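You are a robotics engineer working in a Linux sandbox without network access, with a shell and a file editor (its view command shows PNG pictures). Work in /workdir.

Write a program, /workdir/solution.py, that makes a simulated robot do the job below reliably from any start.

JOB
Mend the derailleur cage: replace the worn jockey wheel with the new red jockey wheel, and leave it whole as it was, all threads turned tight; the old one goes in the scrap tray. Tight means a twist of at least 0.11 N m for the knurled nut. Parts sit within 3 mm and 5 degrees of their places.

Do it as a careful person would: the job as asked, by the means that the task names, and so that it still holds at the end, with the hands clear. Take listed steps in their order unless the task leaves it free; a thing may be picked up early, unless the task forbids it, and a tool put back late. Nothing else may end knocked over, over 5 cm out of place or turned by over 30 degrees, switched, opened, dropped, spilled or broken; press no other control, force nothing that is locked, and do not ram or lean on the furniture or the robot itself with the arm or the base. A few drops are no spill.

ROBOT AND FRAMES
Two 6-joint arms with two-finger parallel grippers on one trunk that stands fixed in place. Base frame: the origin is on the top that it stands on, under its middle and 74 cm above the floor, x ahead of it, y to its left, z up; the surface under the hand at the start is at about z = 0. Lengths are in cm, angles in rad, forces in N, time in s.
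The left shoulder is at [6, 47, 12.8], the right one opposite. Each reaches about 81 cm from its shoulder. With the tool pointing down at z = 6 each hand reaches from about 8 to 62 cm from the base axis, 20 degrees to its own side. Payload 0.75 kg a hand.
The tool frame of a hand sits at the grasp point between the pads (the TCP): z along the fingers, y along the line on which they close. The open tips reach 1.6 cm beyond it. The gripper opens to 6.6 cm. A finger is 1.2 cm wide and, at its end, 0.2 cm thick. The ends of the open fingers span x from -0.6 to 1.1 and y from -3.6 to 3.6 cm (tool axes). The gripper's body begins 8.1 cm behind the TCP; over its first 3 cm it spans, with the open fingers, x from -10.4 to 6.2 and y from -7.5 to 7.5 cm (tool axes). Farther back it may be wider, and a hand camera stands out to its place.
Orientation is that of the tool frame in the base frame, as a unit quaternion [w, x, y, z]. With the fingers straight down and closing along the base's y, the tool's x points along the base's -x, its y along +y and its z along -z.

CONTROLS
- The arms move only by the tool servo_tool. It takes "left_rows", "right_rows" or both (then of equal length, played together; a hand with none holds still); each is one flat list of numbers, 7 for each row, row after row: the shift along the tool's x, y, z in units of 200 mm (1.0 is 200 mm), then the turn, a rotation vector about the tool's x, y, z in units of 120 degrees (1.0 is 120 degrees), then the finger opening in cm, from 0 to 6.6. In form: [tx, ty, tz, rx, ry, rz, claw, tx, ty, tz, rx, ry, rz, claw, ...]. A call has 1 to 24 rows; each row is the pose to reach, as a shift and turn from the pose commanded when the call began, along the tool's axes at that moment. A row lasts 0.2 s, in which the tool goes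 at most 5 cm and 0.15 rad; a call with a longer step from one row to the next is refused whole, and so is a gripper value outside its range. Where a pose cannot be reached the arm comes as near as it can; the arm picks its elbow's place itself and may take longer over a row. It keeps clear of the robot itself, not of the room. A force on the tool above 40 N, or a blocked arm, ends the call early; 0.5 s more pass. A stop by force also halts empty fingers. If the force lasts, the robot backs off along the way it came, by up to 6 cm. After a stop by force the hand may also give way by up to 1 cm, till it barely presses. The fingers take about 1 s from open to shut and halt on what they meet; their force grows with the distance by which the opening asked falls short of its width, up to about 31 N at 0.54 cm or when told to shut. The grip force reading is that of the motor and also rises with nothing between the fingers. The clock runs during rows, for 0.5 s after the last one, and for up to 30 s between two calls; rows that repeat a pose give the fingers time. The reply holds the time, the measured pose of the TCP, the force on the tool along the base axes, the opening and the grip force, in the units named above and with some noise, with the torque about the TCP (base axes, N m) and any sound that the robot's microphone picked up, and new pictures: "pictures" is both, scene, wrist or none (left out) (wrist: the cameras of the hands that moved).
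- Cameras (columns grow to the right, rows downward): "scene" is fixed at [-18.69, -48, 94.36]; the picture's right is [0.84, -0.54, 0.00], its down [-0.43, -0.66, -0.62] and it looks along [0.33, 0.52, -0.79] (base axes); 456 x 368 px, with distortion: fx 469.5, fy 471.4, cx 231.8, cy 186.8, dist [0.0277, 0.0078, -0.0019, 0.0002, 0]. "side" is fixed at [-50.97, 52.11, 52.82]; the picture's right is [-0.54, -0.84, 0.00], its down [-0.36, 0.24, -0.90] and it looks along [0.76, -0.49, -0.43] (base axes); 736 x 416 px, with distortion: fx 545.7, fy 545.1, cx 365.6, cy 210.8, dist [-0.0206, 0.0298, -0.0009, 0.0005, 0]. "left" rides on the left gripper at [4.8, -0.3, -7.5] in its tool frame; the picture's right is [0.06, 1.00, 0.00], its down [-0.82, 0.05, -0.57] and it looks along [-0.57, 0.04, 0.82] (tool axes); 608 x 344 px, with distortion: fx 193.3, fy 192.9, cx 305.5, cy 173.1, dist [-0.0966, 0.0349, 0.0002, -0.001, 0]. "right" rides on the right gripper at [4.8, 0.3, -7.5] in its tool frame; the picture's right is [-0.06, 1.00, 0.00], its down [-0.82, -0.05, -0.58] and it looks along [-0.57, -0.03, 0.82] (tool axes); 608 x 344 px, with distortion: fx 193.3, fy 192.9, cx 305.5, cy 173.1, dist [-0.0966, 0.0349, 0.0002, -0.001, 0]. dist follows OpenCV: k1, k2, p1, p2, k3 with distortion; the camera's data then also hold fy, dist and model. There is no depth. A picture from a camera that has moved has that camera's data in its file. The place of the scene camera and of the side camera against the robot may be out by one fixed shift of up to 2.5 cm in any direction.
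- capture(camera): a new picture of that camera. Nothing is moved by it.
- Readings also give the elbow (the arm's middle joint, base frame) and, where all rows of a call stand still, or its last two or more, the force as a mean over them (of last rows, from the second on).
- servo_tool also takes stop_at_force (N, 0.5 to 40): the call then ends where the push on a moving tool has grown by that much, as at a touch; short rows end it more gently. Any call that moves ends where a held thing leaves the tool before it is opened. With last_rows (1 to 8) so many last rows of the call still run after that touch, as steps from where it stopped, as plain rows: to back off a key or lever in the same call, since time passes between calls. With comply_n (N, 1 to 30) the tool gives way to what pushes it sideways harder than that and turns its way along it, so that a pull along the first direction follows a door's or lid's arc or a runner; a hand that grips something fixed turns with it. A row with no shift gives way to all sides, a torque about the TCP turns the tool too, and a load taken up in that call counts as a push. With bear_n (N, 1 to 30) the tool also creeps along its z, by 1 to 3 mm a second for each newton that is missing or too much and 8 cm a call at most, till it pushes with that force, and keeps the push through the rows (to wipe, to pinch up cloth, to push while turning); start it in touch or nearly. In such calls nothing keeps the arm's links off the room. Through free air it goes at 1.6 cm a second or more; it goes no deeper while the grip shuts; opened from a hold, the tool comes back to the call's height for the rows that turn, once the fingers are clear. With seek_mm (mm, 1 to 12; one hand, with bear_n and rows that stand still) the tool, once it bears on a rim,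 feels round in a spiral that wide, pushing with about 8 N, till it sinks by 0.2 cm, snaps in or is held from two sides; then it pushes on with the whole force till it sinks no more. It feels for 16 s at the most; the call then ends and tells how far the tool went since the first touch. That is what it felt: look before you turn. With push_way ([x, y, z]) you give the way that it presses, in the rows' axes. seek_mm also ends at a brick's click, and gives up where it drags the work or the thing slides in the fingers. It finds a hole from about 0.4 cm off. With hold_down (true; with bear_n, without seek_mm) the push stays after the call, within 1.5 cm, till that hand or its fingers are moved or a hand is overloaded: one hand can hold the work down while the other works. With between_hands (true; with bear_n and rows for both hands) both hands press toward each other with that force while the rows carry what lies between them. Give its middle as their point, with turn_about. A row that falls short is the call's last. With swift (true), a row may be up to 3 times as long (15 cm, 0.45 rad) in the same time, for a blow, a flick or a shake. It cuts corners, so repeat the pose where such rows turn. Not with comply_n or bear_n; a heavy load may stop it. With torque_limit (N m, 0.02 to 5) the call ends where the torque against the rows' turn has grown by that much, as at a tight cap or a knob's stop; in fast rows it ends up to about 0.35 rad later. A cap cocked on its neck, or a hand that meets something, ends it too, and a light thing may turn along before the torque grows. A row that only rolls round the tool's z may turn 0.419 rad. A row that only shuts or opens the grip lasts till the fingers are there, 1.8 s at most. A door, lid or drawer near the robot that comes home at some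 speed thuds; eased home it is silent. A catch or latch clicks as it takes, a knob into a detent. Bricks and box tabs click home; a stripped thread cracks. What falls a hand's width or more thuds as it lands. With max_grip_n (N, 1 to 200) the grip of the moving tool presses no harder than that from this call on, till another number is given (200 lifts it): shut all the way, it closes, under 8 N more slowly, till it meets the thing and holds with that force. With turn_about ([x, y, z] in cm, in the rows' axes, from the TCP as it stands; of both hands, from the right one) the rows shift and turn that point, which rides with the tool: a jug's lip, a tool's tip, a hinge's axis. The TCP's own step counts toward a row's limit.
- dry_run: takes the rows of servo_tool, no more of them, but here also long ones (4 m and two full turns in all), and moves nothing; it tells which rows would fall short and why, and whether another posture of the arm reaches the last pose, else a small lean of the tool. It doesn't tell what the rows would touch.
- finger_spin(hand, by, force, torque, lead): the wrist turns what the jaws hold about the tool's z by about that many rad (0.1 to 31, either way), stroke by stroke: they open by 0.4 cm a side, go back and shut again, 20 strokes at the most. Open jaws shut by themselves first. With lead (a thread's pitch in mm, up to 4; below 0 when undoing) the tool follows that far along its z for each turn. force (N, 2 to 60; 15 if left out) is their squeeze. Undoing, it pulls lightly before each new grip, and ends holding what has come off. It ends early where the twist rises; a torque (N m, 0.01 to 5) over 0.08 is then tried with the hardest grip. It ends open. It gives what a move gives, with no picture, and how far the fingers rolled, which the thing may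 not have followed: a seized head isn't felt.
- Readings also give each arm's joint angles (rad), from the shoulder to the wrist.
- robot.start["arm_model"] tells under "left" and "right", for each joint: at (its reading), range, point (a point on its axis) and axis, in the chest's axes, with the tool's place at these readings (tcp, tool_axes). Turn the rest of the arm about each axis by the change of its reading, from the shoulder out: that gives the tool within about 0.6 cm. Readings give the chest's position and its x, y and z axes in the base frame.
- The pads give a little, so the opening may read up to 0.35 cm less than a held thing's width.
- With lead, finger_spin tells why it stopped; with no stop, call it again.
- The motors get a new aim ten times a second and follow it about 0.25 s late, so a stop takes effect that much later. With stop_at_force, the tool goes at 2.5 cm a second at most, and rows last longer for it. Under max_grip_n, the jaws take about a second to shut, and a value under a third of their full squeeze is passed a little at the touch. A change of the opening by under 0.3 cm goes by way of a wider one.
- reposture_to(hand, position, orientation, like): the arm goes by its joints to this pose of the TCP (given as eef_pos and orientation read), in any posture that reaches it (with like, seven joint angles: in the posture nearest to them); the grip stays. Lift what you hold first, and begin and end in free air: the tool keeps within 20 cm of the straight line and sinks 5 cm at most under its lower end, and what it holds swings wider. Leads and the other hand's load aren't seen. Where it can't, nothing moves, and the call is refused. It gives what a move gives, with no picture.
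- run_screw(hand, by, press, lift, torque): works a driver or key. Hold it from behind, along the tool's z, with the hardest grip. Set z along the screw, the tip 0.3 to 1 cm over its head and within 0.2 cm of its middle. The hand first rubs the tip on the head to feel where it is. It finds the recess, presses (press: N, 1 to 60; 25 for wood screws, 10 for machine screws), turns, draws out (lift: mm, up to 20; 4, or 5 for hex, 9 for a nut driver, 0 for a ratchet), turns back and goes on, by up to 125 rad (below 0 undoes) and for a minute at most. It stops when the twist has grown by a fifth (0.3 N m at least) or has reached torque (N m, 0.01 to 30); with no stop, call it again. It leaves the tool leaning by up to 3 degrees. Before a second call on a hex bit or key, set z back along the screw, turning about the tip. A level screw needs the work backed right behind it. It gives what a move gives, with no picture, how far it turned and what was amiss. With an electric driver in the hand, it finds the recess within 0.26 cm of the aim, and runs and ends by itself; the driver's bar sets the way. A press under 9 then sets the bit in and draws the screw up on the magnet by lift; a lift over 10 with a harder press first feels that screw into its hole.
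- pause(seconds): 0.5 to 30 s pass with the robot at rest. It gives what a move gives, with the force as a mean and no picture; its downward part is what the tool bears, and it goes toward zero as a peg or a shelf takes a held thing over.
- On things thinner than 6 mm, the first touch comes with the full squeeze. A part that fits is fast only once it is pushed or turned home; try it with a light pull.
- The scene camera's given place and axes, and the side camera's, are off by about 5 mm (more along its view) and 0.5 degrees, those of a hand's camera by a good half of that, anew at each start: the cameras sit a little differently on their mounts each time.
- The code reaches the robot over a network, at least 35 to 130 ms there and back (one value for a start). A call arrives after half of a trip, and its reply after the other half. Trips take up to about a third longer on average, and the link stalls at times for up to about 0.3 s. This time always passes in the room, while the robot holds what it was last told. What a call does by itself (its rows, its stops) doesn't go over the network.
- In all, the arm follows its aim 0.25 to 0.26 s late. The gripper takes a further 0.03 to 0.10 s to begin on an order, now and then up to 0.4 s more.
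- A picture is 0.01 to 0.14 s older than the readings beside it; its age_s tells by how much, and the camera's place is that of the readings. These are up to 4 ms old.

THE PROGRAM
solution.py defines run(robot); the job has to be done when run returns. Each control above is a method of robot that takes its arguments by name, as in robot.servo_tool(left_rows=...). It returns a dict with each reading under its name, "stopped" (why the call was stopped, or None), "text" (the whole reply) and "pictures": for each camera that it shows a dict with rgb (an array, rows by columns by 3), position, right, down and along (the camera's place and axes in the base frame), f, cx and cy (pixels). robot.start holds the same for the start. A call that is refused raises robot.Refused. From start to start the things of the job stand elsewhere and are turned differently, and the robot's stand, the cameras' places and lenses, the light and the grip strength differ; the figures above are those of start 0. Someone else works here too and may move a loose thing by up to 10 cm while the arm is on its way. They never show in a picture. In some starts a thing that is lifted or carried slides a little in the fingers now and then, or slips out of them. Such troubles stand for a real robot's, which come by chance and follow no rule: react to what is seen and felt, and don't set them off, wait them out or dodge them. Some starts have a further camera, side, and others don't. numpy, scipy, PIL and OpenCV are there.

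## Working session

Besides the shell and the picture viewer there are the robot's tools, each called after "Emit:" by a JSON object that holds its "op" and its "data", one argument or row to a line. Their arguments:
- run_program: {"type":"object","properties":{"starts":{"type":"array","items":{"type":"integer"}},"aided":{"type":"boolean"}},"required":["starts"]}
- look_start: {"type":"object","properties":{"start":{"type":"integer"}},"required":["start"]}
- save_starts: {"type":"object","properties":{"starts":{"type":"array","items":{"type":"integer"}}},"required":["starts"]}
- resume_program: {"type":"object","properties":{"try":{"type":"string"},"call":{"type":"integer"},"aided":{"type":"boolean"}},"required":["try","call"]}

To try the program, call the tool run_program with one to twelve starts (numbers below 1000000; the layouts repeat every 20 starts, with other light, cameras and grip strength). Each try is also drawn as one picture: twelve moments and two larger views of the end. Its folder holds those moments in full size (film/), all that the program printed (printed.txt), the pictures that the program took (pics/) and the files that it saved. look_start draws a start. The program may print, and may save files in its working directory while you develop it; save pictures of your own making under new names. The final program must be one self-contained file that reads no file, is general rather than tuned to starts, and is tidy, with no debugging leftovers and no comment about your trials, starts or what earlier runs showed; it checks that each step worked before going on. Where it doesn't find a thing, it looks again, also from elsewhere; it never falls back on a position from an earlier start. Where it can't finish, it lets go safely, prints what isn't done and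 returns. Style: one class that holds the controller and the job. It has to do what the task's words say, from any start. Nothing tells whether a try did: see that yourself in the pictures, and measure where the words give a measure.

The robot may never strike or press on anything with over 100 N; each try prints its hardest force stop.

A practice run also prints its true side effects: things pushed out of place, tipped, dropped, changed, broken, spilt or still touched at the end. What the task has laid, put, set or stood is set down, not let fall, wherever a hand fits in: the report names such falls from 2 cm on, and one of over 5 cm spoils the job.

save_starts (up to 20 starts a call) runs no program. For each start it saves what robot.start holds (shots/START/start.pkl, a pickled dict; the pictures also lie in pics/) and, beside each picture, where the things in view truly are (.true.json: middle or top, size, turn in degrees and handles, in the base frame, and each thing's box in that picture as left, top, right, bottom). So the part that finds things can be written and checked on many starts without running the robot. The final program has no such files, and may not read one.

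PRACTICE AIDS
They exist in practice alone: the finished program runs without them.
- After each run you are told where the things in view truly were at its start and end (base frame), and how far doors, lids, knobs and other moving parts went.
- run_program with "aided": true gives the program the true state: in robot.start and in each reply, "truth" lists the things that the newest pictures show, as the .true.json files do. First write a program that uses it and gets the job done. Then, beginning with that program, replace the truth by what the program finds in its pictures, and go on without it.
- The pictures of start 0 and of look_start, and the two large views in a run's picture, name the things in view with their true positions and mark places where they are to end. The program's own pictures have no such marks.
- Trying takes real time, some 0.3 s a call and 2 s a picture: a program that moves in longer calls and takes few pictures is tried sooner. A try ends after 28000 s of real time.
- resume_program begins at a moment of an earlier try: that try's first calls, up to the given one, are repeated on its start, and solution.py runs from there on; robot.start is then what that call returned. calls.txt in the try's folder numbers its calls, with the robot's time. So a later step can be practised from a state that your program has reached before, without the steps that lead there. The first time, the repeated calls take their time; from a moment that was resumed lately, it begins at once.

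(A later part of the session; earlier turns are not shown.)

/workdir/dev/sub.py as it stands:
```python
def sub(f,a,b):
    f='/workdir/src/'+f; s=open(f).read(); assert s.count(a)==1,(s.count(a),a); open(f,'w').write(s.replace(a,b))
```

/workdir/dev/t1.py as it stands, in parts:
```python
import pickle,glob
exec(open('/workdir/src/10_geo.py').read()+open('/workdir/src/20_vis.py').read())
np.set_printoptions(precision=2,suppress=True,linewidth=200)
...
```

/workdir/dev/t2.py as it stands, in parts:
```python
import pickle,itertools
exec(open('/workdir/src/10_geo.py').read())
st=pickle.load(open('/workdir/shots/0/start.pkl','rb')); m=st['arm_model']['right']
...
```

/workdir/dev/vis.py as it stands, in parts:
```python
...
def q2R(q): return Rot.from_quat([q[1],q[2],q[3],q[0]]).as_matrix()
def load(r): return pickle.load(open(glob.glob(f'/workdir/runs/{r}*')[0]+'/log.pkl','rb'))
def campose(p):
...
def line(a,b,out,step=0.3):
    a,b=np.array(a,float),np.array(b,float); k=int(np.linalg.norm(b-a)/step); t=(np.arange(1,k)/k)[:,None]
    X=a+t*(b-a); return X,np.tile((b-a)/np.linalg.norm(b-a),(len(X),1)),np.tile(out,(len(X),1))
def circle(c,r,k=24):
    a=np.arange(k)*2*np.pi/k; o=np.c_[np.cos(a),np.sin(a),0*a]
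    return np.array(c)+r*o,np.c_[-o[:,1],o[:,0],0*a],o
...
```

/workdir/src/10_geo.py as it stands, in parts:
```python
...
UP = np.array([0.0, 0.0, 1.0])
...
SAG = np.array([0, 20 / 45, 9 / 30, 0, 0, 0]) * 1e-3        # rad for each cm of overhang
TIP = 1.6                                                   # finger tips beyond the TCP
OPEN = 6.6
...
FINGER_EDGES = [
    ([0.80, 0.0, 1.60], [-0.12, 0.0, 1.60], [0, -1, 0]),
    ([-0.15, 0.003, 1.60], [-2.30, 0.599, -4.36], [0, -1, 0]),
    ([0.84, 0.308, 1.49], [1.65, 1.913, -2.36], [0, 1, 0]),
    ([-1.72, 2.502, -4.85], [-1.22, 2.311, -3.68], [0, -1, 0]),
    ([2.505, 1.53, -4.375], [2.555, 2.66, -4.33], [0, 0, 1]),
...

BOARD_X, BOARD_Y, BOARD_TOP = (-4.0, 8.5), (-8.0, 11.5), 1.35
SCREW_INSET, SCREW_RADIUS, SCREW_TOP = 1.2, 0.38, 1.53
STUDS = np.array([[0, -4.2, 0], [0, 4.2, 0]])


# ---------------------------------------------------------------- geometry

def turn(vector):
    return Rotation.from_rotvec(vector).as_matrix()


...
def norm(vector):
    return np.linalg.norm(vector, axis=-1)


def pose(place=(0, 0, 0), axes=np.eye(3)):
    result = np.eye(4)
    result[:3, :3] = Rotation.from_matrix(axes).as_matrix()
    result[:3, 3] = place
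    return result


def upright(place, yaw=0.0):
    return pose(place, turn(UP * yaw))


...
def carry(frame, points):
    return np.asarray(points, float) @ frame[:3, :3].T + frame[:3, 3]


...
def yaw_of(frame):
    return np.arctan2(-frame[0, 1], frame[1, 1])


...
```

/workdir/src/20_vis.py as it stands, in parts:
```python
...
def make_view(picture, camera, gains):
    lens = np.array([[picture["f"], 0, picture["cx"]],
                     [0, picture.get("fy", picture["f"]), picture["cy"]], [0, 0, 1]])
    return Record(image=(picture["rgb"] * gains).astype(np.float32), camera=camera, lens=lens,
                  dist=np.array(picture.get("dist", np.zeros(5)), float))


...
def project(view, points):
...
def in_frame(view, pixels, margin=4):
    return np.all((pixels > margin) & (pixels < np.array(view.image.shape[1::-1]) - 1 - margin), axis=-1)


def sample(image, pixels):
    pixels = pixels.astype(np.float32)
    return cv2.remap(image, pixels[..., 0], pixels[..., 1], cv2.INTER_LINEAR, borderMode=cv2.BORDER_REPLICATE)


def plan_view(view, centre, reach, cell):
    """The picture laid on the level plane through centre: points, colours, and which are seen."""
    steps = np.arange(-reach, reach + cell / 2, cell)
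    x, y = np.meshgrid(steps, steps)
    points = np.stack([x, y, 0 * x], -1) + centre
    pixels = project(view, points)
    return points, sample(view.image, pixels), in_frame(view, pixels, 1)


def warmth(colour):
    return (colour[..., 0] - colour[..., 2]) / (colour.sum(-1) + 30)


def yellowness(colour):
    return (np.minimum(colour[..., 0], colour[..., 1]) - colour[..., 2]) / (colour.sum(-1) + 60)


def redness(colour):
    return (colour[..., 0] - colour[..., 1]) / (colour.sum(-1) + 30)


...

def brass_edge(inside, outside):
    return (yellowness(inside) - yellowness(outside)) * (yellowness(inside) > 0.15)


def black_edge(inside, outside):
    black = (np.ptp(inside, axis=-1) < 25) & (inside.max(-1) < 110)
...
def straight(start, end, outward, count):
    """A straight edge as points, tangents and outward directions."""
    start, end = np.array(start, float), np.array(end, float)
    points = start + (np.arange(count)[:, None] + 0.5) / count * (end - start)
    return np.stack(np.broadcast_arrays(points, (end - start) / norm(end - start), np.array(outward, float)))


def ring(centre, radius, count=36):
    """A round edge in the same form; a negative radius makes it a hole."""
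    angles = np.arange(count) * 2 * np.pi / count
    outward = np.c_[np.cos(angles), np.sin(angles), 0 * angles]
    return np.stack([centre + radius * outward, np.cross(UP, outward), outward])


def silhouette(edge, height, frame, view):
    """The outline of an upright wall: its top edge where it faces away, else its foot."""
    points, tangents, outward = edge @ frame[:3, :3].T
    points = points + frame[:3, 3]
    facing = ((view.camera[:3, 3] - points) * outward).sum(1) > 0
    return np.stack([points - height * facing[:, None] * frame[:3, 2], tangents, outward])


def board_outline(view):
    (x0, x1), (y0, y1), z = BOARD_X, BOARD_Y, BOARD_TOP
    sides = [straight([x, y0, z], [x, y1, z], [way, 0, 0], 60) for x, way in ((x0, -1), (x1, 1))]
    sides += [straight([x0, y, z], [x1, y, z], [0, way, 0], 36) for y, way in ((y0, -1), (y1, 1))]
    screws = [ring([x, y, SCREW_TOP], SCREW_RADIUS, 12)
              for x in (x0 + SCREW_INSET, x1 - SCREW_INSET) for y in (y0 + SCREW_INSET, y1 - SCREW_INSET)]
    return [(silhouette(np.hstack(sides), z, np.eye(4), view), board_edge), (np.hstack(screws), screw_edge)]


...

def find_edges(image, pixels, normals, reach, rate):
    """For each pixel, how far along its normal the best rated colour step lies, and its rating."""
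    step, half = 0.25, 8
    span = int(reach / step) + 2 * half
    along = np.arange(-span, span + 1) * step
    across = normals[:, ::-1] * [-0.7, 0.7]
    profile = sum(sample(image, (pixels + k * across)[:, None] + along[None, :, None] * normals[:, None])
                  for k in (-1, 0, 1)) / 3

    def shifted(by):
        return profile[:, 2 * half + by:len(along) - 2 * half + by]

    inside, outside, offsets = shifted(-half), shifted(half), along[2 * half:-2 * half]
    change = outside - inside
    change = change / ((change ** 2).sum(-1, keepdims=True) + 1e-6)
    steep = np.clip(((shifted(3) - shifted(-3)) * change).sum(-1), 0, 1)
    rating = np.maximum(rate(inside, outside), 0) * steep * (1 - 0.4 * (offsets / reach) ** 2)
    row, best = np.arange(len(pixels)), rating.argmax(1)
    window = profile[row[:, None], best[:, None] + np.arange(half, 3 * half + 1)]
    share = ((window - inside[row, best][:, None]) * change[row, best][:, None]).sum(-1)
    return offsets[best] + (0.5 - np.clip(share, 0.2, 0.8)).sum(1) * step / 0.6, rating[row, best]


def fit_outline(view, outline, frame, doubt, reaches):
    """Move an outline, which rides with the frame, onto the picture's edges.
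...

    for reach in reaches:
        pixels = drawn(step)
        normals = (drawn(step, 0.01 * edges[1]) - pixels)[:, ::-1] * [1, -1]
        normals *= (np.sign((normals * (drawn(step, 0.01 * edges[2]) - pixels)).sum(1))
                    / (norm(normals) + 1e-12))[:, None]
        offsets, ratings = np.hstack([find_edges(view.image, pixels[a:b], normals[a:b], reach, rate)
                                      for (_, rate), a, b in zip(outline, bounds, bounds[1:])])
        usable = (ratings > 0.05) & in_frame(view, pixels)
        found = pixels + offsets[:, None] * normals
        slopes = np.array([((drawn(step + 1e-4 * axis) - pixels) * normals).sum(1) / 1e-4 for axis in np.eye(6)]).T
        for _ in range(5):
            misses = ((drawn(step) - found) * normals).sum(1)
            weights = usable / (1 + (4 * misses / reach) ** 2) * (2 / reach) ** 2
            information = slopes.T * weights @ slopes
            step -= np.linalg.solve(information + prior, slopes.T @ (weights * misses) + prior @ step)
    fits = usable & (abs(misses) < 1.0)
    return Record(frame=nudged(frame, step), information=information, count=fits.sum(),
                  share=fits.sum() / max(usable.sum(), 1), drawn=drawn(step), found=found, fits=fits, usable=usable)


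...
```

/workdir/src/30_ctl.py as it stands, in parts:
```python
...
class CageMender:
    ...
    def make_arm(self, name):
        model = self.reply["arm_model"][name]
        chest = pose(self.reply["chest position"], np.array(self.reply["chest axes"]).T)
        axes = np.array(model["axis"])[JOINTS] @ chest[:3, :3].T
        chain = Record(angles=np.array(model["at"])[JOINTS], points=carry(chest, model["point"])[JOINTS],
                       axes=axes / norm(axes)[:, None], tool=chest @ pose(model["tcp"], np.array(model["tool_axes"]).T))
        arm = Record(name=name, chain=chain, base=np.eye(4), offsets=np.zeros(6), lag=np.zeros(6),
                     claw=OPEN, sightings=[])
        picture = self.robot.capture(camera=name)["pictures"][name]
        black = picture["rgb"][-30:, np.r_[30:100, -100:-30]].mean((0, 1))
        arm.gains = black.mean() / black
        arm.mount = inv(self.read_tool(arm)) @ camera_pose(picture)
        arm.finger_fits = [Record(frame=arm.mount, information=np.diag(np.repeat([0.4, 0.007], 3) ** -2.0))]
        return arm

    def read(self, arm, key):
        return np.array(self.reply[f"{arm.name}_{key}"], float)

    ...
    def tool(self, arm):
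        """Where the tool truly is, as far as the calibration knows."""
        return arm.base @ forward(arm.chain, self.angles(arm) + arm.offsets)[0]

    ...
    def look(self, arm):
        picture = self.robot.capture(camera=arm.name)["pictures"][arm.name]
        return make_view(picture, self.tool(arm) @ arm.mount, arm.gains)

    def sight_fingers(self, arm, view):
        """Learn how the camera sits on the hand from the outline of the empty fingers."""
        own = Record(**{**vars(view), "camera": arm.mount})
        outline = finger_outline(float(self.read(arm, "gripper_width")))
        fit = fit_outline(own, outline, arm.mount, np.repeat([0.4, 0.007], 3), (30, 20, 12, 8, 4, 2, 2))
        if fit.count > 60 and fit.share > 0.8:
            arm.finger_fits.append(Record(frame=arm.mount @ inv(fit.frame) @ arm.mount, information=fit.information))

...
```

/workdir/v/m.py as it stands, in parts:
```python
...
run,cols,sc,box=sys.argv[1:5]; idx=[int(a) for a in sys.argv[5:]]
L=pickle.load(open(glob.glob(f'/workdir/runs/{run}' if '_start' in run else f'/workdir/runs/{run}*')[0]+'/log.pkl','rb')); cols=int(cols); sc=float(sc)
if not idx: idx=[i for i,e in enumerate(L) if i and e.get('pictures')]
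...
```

View /workdir/v/a.png

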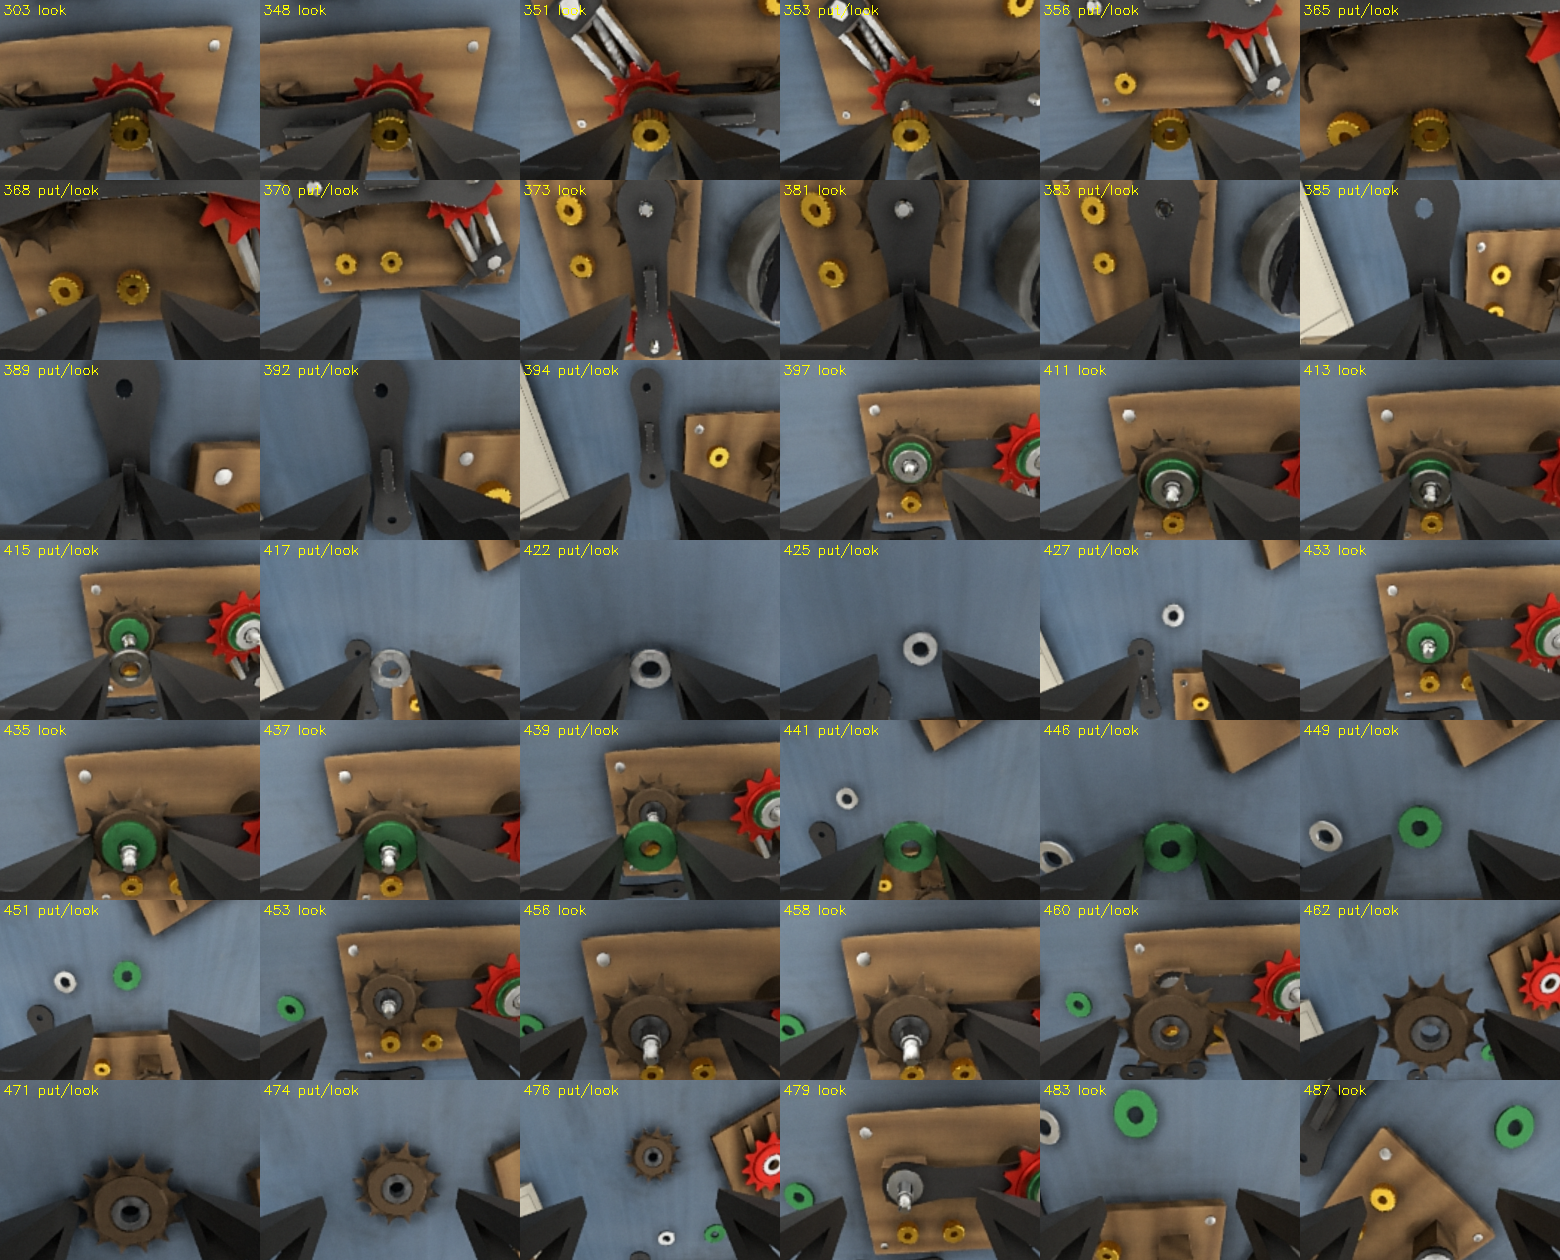

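```bash
cd /workdir && cat > dev/lib.py <<'E'
import pickle,glob,sys
exec(''.join(open(f).read() for f in sorted(glob.glob('/workdir/src/[1-8]*.py'))))
np.set_printoptions(precision=2,suppress=True,linewidth=200)
def load(r): return pickle.load(open(glob.glob(f'/workdir/runs/{r}' if '_start' in r else f'/workdir/runs/{r}*')[0]+'/log.pkl','rb'))
def V(e): return make_view(e['pictures'][e['hand']],e['camera'],e['gains'])
def plan(e,c,reach,S=380,grid=.5,gain=1.3):
    v=V(e); P,C,_=plan_view(v,np.array(c,float),reach,2*reach/(S-1)); im=np.clip(C[:S,:S,::-1]*gain,0,255).astype('u1').copy()
    for a in np.arange(-int(reach/grid),int(reach/grid)+1)*grid:
        k=int(round((a/reach+1)/2*(S-1))); l=6 if abs(a-round(a))<1e-6 else 3
        cv2.line(im,(k,S//2-l),(k,S//2+l),(0,255,255)); cv2.line(im,(S//2-l,k),(S//2+l,k),(0,255,255))
    return im
def grid(ims,cols,f='a'):
    ims=list(ims)
    while len(ims)%cols: ims.append(ims[0]*0)
    cv2.imwrite(f'/workdir/v/{f}.png',np.vstack([np.hstack(ims[i:i+cols]) for i in range(0,len(ims),cols)]))
def overlay(v,fit,S=300,text='',pad=12):
    d=fit.drawn; d=d[in_frame(v,d,-20)]; c=(d.max(0)+d.min(0))/2; r=np.ptp(d,axis=0).max()/2+pad; k=S/2/r
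    im=cv2.warpAffine(np.clip(v.image[...,::-1]*1.3,0,255).astype('u1'),np.array([[k,0,S/2-k*c[0]],[0,k,S/2-k*c[1]]]),(S,S),flags=cv2.INTER_CUBIC)
    for p,f,u in zip(fit.drawn,fit.fits,fit.usable): cv2.circle(im,tuple(((p-c)*k+S/2).round().astype(int).tolist()),1,(255,255,0) if f else (255,0,255) if u else (0,0,0),-1)
    cv2.putText(im,text,(3,12),0,.4,(0,255,255)); return im
E
python3 - <<'E'
exec(open('/workdir/dev/lib.py').read())
L=load('009'); T=lambda i,d:carry(L[i]['tool'],[0,0,d])
ims=[plan(L[356],T(356,.85),1.5),plan(L[417],T(417,7.92-6.65),1.5),plan(L[425],[8.05,-13.91,.45],1.5),plan(L[441],T(441,7.46-6.2),1.5),
plan(L[385],carry(L[385]['tool'],[4.2,0,8.98-7.1]),2),plan(L[392],[11.4,-6.04,.4],6.5),plan(L[462],T(462,6.63-5.8),3),plan(L[381],[0,-4.2,7.75],1.5)]
for i,b in((479,(80,50,80)),(458,(90,90,80)),(433,(85,65,80)),(397,(90,70,70))):
    x,y,s=b; ims.append(cv2.resize(L[i]['pictures']['right']['rgb'][20+y:20+y+s,176+x:176+x+s,::-1],(380,380),interpolation=cv2.INTER_CUBIC))
grid(ims,4)
E
```

```text
(no output)
```

View /workdir/v/a.png

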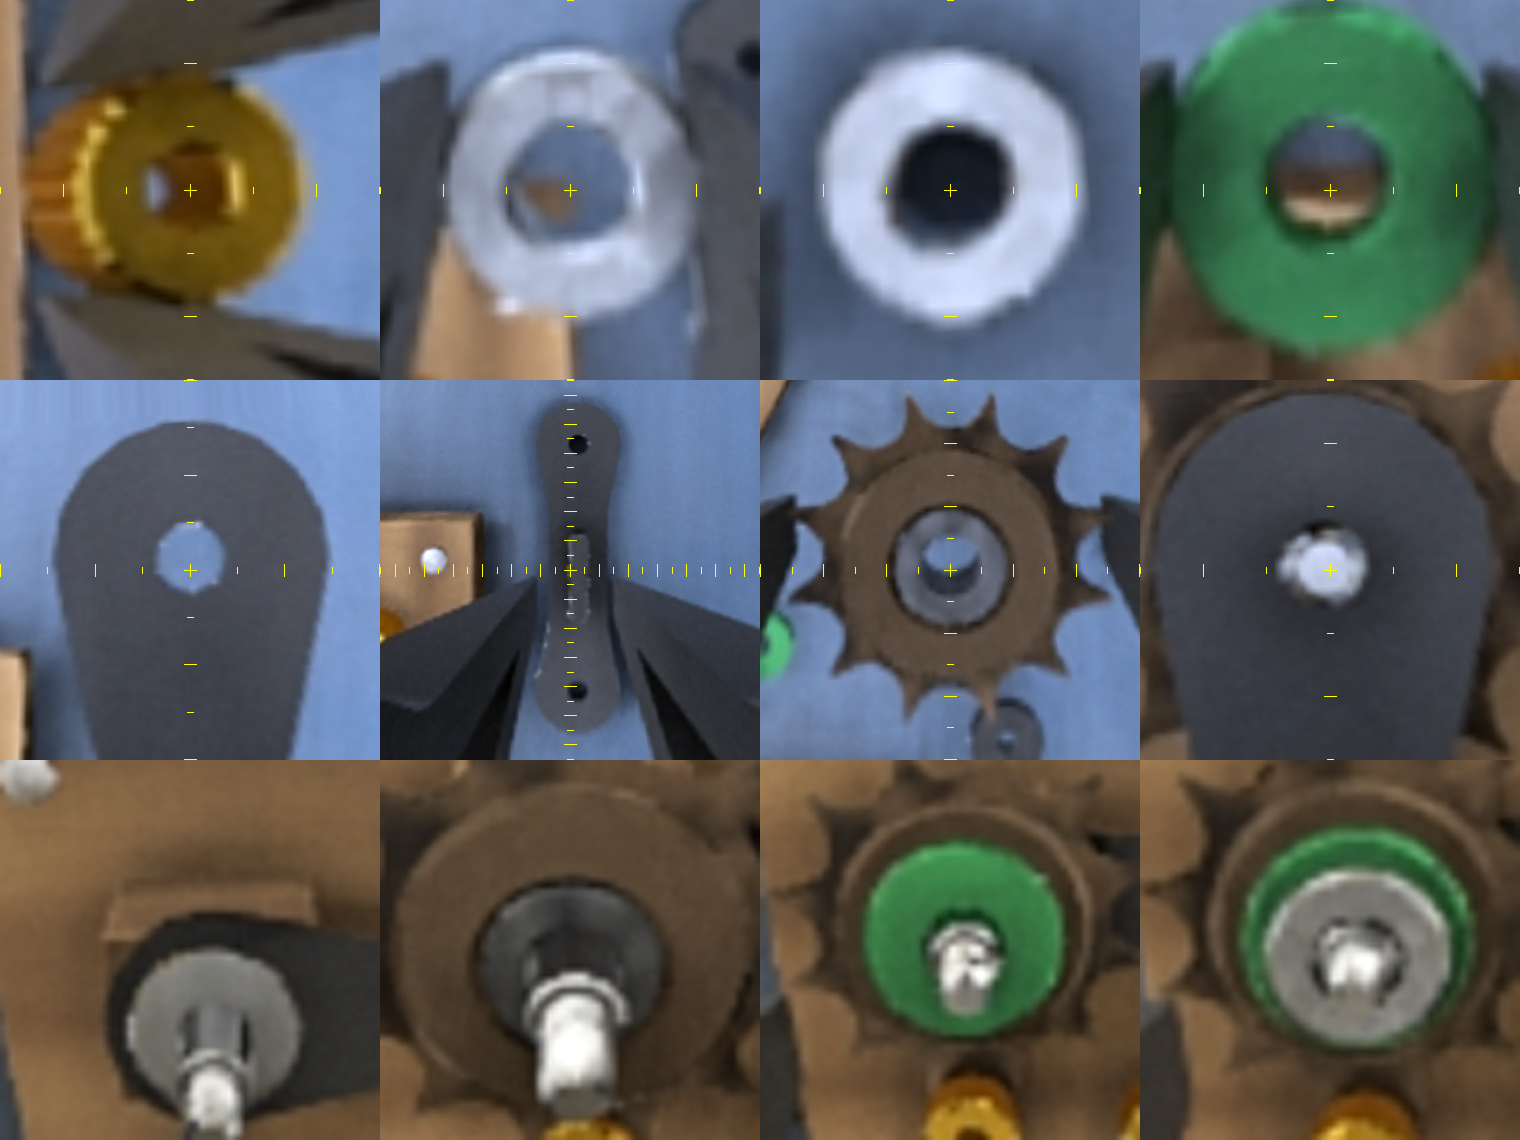

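```bash
cd /workdir && python3 - <<'E'
import sys; sys.path.insert(0,'dev')
from sub import sub
sub('10_geo.py','TIP = 1.6 ','TIP = 1.63')
sub('10_geo.py','''BOARD_X, BOARD_Y, BOARD_TOP = (-4.0, 8.5), (-8.0, 11.5), 1.35
''','''BOARD_X, BOARD_Y, BOARD_TOP, BOARD_BEVEL = (-4.0, 8.5), (-8.0, 11.5), 1.5, 0.15
''')
sub('10_geo.py','''STUDS = np.array([[0, -4.2, 0], [0, 4.2, 0]])
''','''STUDS = np.array([[0, -4.2, 0], [0, 4.2, 0]])
STUD_TOP, PITCH = 7.75, 0.1
REST_TOP = 1.8
TRAY_HALF, TRAY_FLOOR, TRAY_TOP = np.array([5.0, 6.5]), 0.4, 3.0
''')
sub('20_vis.py','z = BOARD_X, BOARD_Y, BOARD_TOP','z = BOARD_X, BOARD_Y, BOARD_TOP - BOARD_BEVEL')
sub('20_vis.py','''def brass_edge(inside, outside):
    return (yellowness(inside) - yellowness(outside)) * (yellowness(inside) > 0.15)


''','')
sub('20_vis.py','''                  dist=np.array(picture.get("dist", np.zeros(5)), float))''','''                  dist=np.array(picture.get("dist", np.zeros(5)), float),
                  clear=np.ones(picture["rgb"].shape[:2], np.uint8))''')
sub('20_vis.py','''sample(view.image, pixels), in_frame(view, pixels, 1)''','''sample(view.image, pixels), in_frame(view, pixels, 1) & (sample(view.clear, pixels) > 0)''')
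sub('20_vis.py','''def find_edges(''','''def mask_fingers(view, tool, opening):
    """Mark the pixels behind the fingers as not seen."""
    tip, inner, outer, _, knuckle = np.array(FINGER_EDGES)[:, :2] + [0, opening / 2, 0]
    for side in (-1, 1):
        corners = project(view, carry(tool, np.array([inner[1], tip[1], tip[0], outer[1], knuckle[1]]) * [1, side, 1]))
        beyond = [corners[-1] + [side * 400, 0], corners[0] + [side * 400, 400], corners[0] + [0, 400]]
        cv2.fillPoly(view.clear, [np.vstack([corners, beyond]).round().astype(np.int32)], 0)


def find_edges(''')
sub('20_vis.py','''        usable = (ratings > 0.05) & in_frame(view, pixels)
''','''        visible = in_frame(view, pixels) & (sample(view.clear, (pixels + 3 * normals)[None])[0] > 0)
        usable = (ratings > 0.05) & visible
''')
sub('20_vis.py','share=fits.sum() / max(usable.sum(), 1), ','share=fits.sum() / max(usable.sum(), 1), cover=fits.sum() / max(visible.sum(), 1),\n                  ')
sub('30_ctl.py','''        return make_view(picture, self.tool(arm) @ arm.mount, arm.gains)''','''        view = make_view(picture, self.tool(arm) @ arm.mount, arm.gains)
        mask_fingers(view, self.tool(arm), float(self.read(arm, "gripper_width")))
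        return view''')
sub('30_ctl.py','"camera": arm.mount})','"camera": arm.mount, "clear": np.ones_like(view.clear)})')
E
cat > src/25_parts.py <<'E'


# ---------------------------------------------------------------- parts

def brass(colour):
    return np.clip((yellowness(colour) - 0.11) / 0.08, 0, 1.5)


def green(colour):
    return np.clip((colour[..., 1] - colour[..., ::2].max(-1)) / (colour.sum(-1) + 30) / 0.07, 0, 1.5)


def red(colour):
    return np.clip((redness(colour) - 0.15) / 0.15, 0, 1.5)


def brown(colour):
    return np.clip(warmth(colour) / 0.08, 0, 1.5)


def pale(colour):
    return np.log(colour.min(-1) + 15) / 0.25


def dark(colour):
    return -np.log(colour.max(-1) + 15) / 0.25


def feature(edge, tone, wall=0.0, margin=0.2):
    """An edge of a part's top face: the tone falls across it; wide margins mark a ragged edge."""
    return Record(edge=edge, tone=tone, wall=wall, margin=margin)


def plate_features():
    end = ring(STUDS[1], 1.45, 24)[:, 1:7]
    quarter = np.hstack([straight([0.97, 0, 0], [0.97, 1.9, 0], [1, 0, 0], 4),
                         straight([0.97, 1.9, 0], [1.42, 3.9, 0], [1, 0, 0], 5), end])
    rim = np.hstack([quarter * [x, y, 1] for x in (-1, 1) for y in (-1, 1)])
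    return [feature(rim, dark, 0.4)]


def make_part(name, stud=None):
    """A part: seat is the height of its foot in the cage, bite that of the finger tips above its foot."""
    origin = np.zeros(3)
    seat, height, width, bite, features = {
        "nut": (7.12, 1.08, 1.9, 0.3, [feature(ring(origin, 0.92), brass, 1.08)]),
        "cage plate": (6.7, 0.42, 0.62, 0.6, plate_features()),
        "dust cover": (6.23, 0.45, 2.1, 0.08, [feature(ring(origin, 1.05), pale, 0.2),
                                               feature(ring(origin, -0.5, 12), pale)]),
        "bearing seal": (5.83, 0.4, 2.7, 0.08, [feature(ring(origin, 1.35), green, 0.4),
                                                feature(ring(origin, -0.48, 12), green, 0.2)]),
        "worn wheel": (5.02, 0.8, 5.45, 0.0, [feature(ring(origin, 2.3), dark, margin=0.8),
                                              feature(ring(origin, -0.92), brown)]),
        "new wheel": (5.02, 0.8, 5.45, 0.1, [feature(ring(origin, 2.3), red, margin=0.8),
                                             feature(ring(origin, -0.92), red)]),
    }[name]
    return Record(name=name, seat=seat, height=height, width=width, bite=bite, features=features,
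                  round=name != "cage plate", stud=stud, frame=None if stud is None else pose(stud + seat * UP))


def spot_part(view, part, centre, reach):
    """Likely poses of the part's foot on the level of centre, best first."""
    cell = max(0.07, reach / 160)
    points, colours, seen = plan_view(view, centre + part.height * UP, reach + 6.5, cell)
    border, size = int(6.4 / cell), len(points)
    tones = [np.where(seen, item.tone(colours), np.nan).astype(np.float32) for item in part.features]

    def shifted(image, offset):
        column, row = border + np.round(offset[:2] / cell).astype(int)
        return image[row:row + size - 2 * border, column:column + size - 2 * border]

    def match(yaw):
        total, count = 0, 0
        for item, tone in zip(part.features, tones):
            for point, _, outward in zip(*item.edge @ turn(UP * yaw).T):
                fall = shifted(tone, point - item.margin * outward) - shifted(tone, point + item.margin * outward)
                total, count = total + np.nan_to_num(np.clip(fall, -0.5, 1), nan=0.3), count + 1
        return cv2.GaussianBlur(total / count, (0, 0), 0.07 / cell)

    yaws = np.zeros(1) if part.round else np.arange(-np.pi / 2, np.pi / 2, np.pi / 48)
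    matches = np.array([match(yaw) for yaw in yaws])
    best, places, found = matches.max(0), shifted(points, np.zeros(2)) - part.height * UP, []
    while best.max() > 0.5 and len(found) < 5:
        peak = np.unravel_index(best.argmax(), best.shape)
        found.append(Record(frame=upright(places[peak], yaws[matches.argmax(0)[peak]]), match=best[peak]))
        best[norm(places - places[peak]) < 2] = 0
    return found


def fit_part(view, part, frame, doubt=(0.3, 0.3, 1e-3, 1e-4, 1e-4, 0.1), reaches=(5, 3, 2)):
    outline = [(silhouette(item.edge, item.wall, frame @ pose(part.height * UP), view),
                lambda inside, outside, tone=item.tone: 0.15 * (tone(inside) - tone(outside)))
               for item in part.features if item.margin < 0.5]
    return fit_outline(view, outline, frame, np.r_[doubt[:5], 1e-4 if part.round else doubt[5]], reaches)
E
cat >> dev/lib.py <<'E'
def V(e):
    v=make_view(e['pictures'][e['hand']],e['camera'],e['gains']); mask_fingers(v,e['tool'],e['w']); return v
E
python3 - <<'E'
exec(open('/workdir/dev/lib.py').read())
import time
L=load('009'); ims=[]
for i,n,c in((370,'nut',[5.5,-4.4,1.5]),(368,'nut',[5.6,-.4,1.5]),(373,'nut',[5.6,-.4,1.5]),(21,'nut',[0,-4.2,7.12]),(392,'cage plate',[11.8,-6.1,0]),(394,'cage plate',[11.8,-6.1,0]),(373,'cage plate',[0,0,6.7]),
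 (397,'dust cover',[0,-4.2,6.23]),(425,'dust cover',[8.1,-13.9,0]),(427,'dust cover',[8.1,-13.9,0]),(451,'dust cover',[8.1,-13.9,0]),(433,'bearing seal',[0,-4.2,5.83]),(449,'bearing seal',[2,-14.1,0]),(451,'bearing seal',[2,-14.1,0]),(483,'bearing seal',[2,-14.1,0]),
 (453,'worn wheel',[0,-4.2,5.02]),(474,'worn wheel',[9.2,-24,0]),(476,'worn wheel',[9.2,-24,0]),(476,'new wheel',[-1.6,-23.2,1.8]),(21,'new wheel',[-1.6,-23.2,1.8]),
 (356,'nut',0),(353,'nut',0),(385,'cage plate',0),(383,'cage plate',0),(415,'dust cover',0),(417,'dust cover',0),(439,'bearing seal',0),(441,'bearing seal',0),(460,'worn wheel',0),(462,'worn wheel',0)):
    p=make_part(n); v=V(L[i]); t=time.time()
    c=carry(L[i]['tool'],[0,0,TIP+p.bite]) if c==0 else np.array(c,float); S=spot_part(v,p,c,2.5 if i in(356,353,385,383,415,417,370,368,373) else 10)
    F=S[0].frame if S and norm(S[0].frame[:3,3]-c)<1 else pose(c); f=fit_part(v,p,F)
    print(i,n,[round(float(s.match),2) for s in S],F[:2,3]-c[:2],f.frame[:2,3]-c[:2],'yaw %.1f'%np.degrees(yaw_of(f.frame)),f.count,'%.2f %.2f t%.1f'%(f.share,f.cover,time.time()-t)); ims.append(overlay(v,f,250,f'{i} {n}'))
grid(ims,6)
E
```

```text
370 nut [0.97] [-0.11  0.03] [-0.07  0.01] yaw 0.0 25 0.69 0.69 t0.1
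368 nut [0.96] [-0.11  0.03] [-0.03  0.01] yaw 0.0 31 0.89 0.86 t0.0
373 nut [0.93] [-0.11 -0.11] [-0.02  0.03] yaw 0.0 23 0.64 0.64 t0.0
21 nut [0.97, 0.9] [-0.05 -0.05] [-0.01 -0.09] yaw -0.0 22 0.92 0.61 t0.1
392 cage plate [0.75] [ 0.02 -0.05] [-0.11 -0.02] yaw 0.0 44 0.96 0.73 t1.4
394 cage plate [0.92, 0.51] [-0.12 -0.05] [-0.09 -0.01] yaw 0.3 52 0.96 0.87 t1.3
373 cage plate [0.59] [-0.11 -0.11] [-0.04 -0.08] yaw -0.4 38 1.00 0.67 t0.2
397 dust cover [0.85, 0.73, 0.52] [0. 0.] [-0.05 -0.02] yaw 0.0 37 0.86 0.77 t0.1
425 dust cover [0.99, 0.56] [-0.05 -0.05] [-0.05 -0.03] yaw 0.0 46 0.96 0.96 t0.1
427 dust cover [1.0, 0.55] [-0.05 -0.05] [-0.03 -0.03] yaw 0.0 48 1.00 1.00 t0.1
451 dust cover [1.0] [-0.05 -0.05] [ 0.   -0.02] yaw 0.0 48 1.00 1.00 t0.1
433 bearing seal [0.91] [-0.05 -0.05] [-0.03 -0.06] yaw 0.0 37 0.82 0.77 t0.1
449 bearing seal [0.99] [ 0.02 -0.05] [ 0.04 -0.04] yaw 0.0 43 0.90 0.90 t0.1
451 bearing seal [0.98] [ 0.02 -0.05] [ 0.06 -0.04] yaw 0.0 45 0.94 0.94 t0.1
483 bearing seal [0.99] [0.02 0.02] [-0.01 -0.01] yaw 0.0 43 0.90 0.90 t0.1
453 worn wheel [0.78] [ 0.02 -0.05] [-0.03  0.05] yaw -0.0 22 0.71 0.61 t0.1
474 worn wheel [0.99] [-0.12  0.02] [-0.06 -0.01] yaw -0.0 27 0.75 0.75 t0.1
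476 worn wheel [0.98] [-0.12  0.02] [-0.08 -0.09] yaw -0.0 30 0.83 0.83 t0.1
476 new wheel [0.98] [-0.05  0.02] [-0.09  0.01] yaw 0.0 36 1.00 1.00 t0.1
21 new wheel [0.96] [-0.05  0.09] [-0.03  0.03] yaw 0.0 30 0.83 0.83 t0.1
356 nut [0.67] [-0.18 -0.04] [-0.05 -0.03] yaw 0.0 13 0.81 0.54 t0.0
353 nut [0.68] [0.1  0.03] [-0.   -0.04] yaw 0.0 12 0.86 0.48 t0.0
385 cage plate [0.65] [ 0.03 -0.04] [ 0.02 -0.11] yaw -0.7 32 1.00 0.97 t0.3
383 cage plate [0.63] [ 0.03 -0.04] [ 0.02 -0.12] yaw 0.1 28 0.97 0.82 t0.3
415 dust cover [] [0. 0.] [-0.01 -0.06] yaw -0.0 18 0.78 0.51 t0.0
417 dust cover [0.78] [-0.04 -0.04] [-0.04  0.01] yaw 0.0 23 0.64 0.64 t0.0
439 bearing seal [0.83] [-0.12 -0.05] [-0.05 -0.01] yaw 0.0 31 0.82 0.82 t0.1
441 bearing seal [0.82] [ 0.02 -0.12] [ 0.01 -0.03] yaw 0.0 33 0.87 0.87 t0.1
460 worn wheel [0.73, 0.5] [-0.05  0.02] [-0.1   0.06] yaw -0.0 27 0.75 0.75 t0.1
462 worn wheel [0.89] [ 0.02 -0.05] [ 0.01 -0.08] yaw 0.0 19 0.53 0.53 t0.1
```

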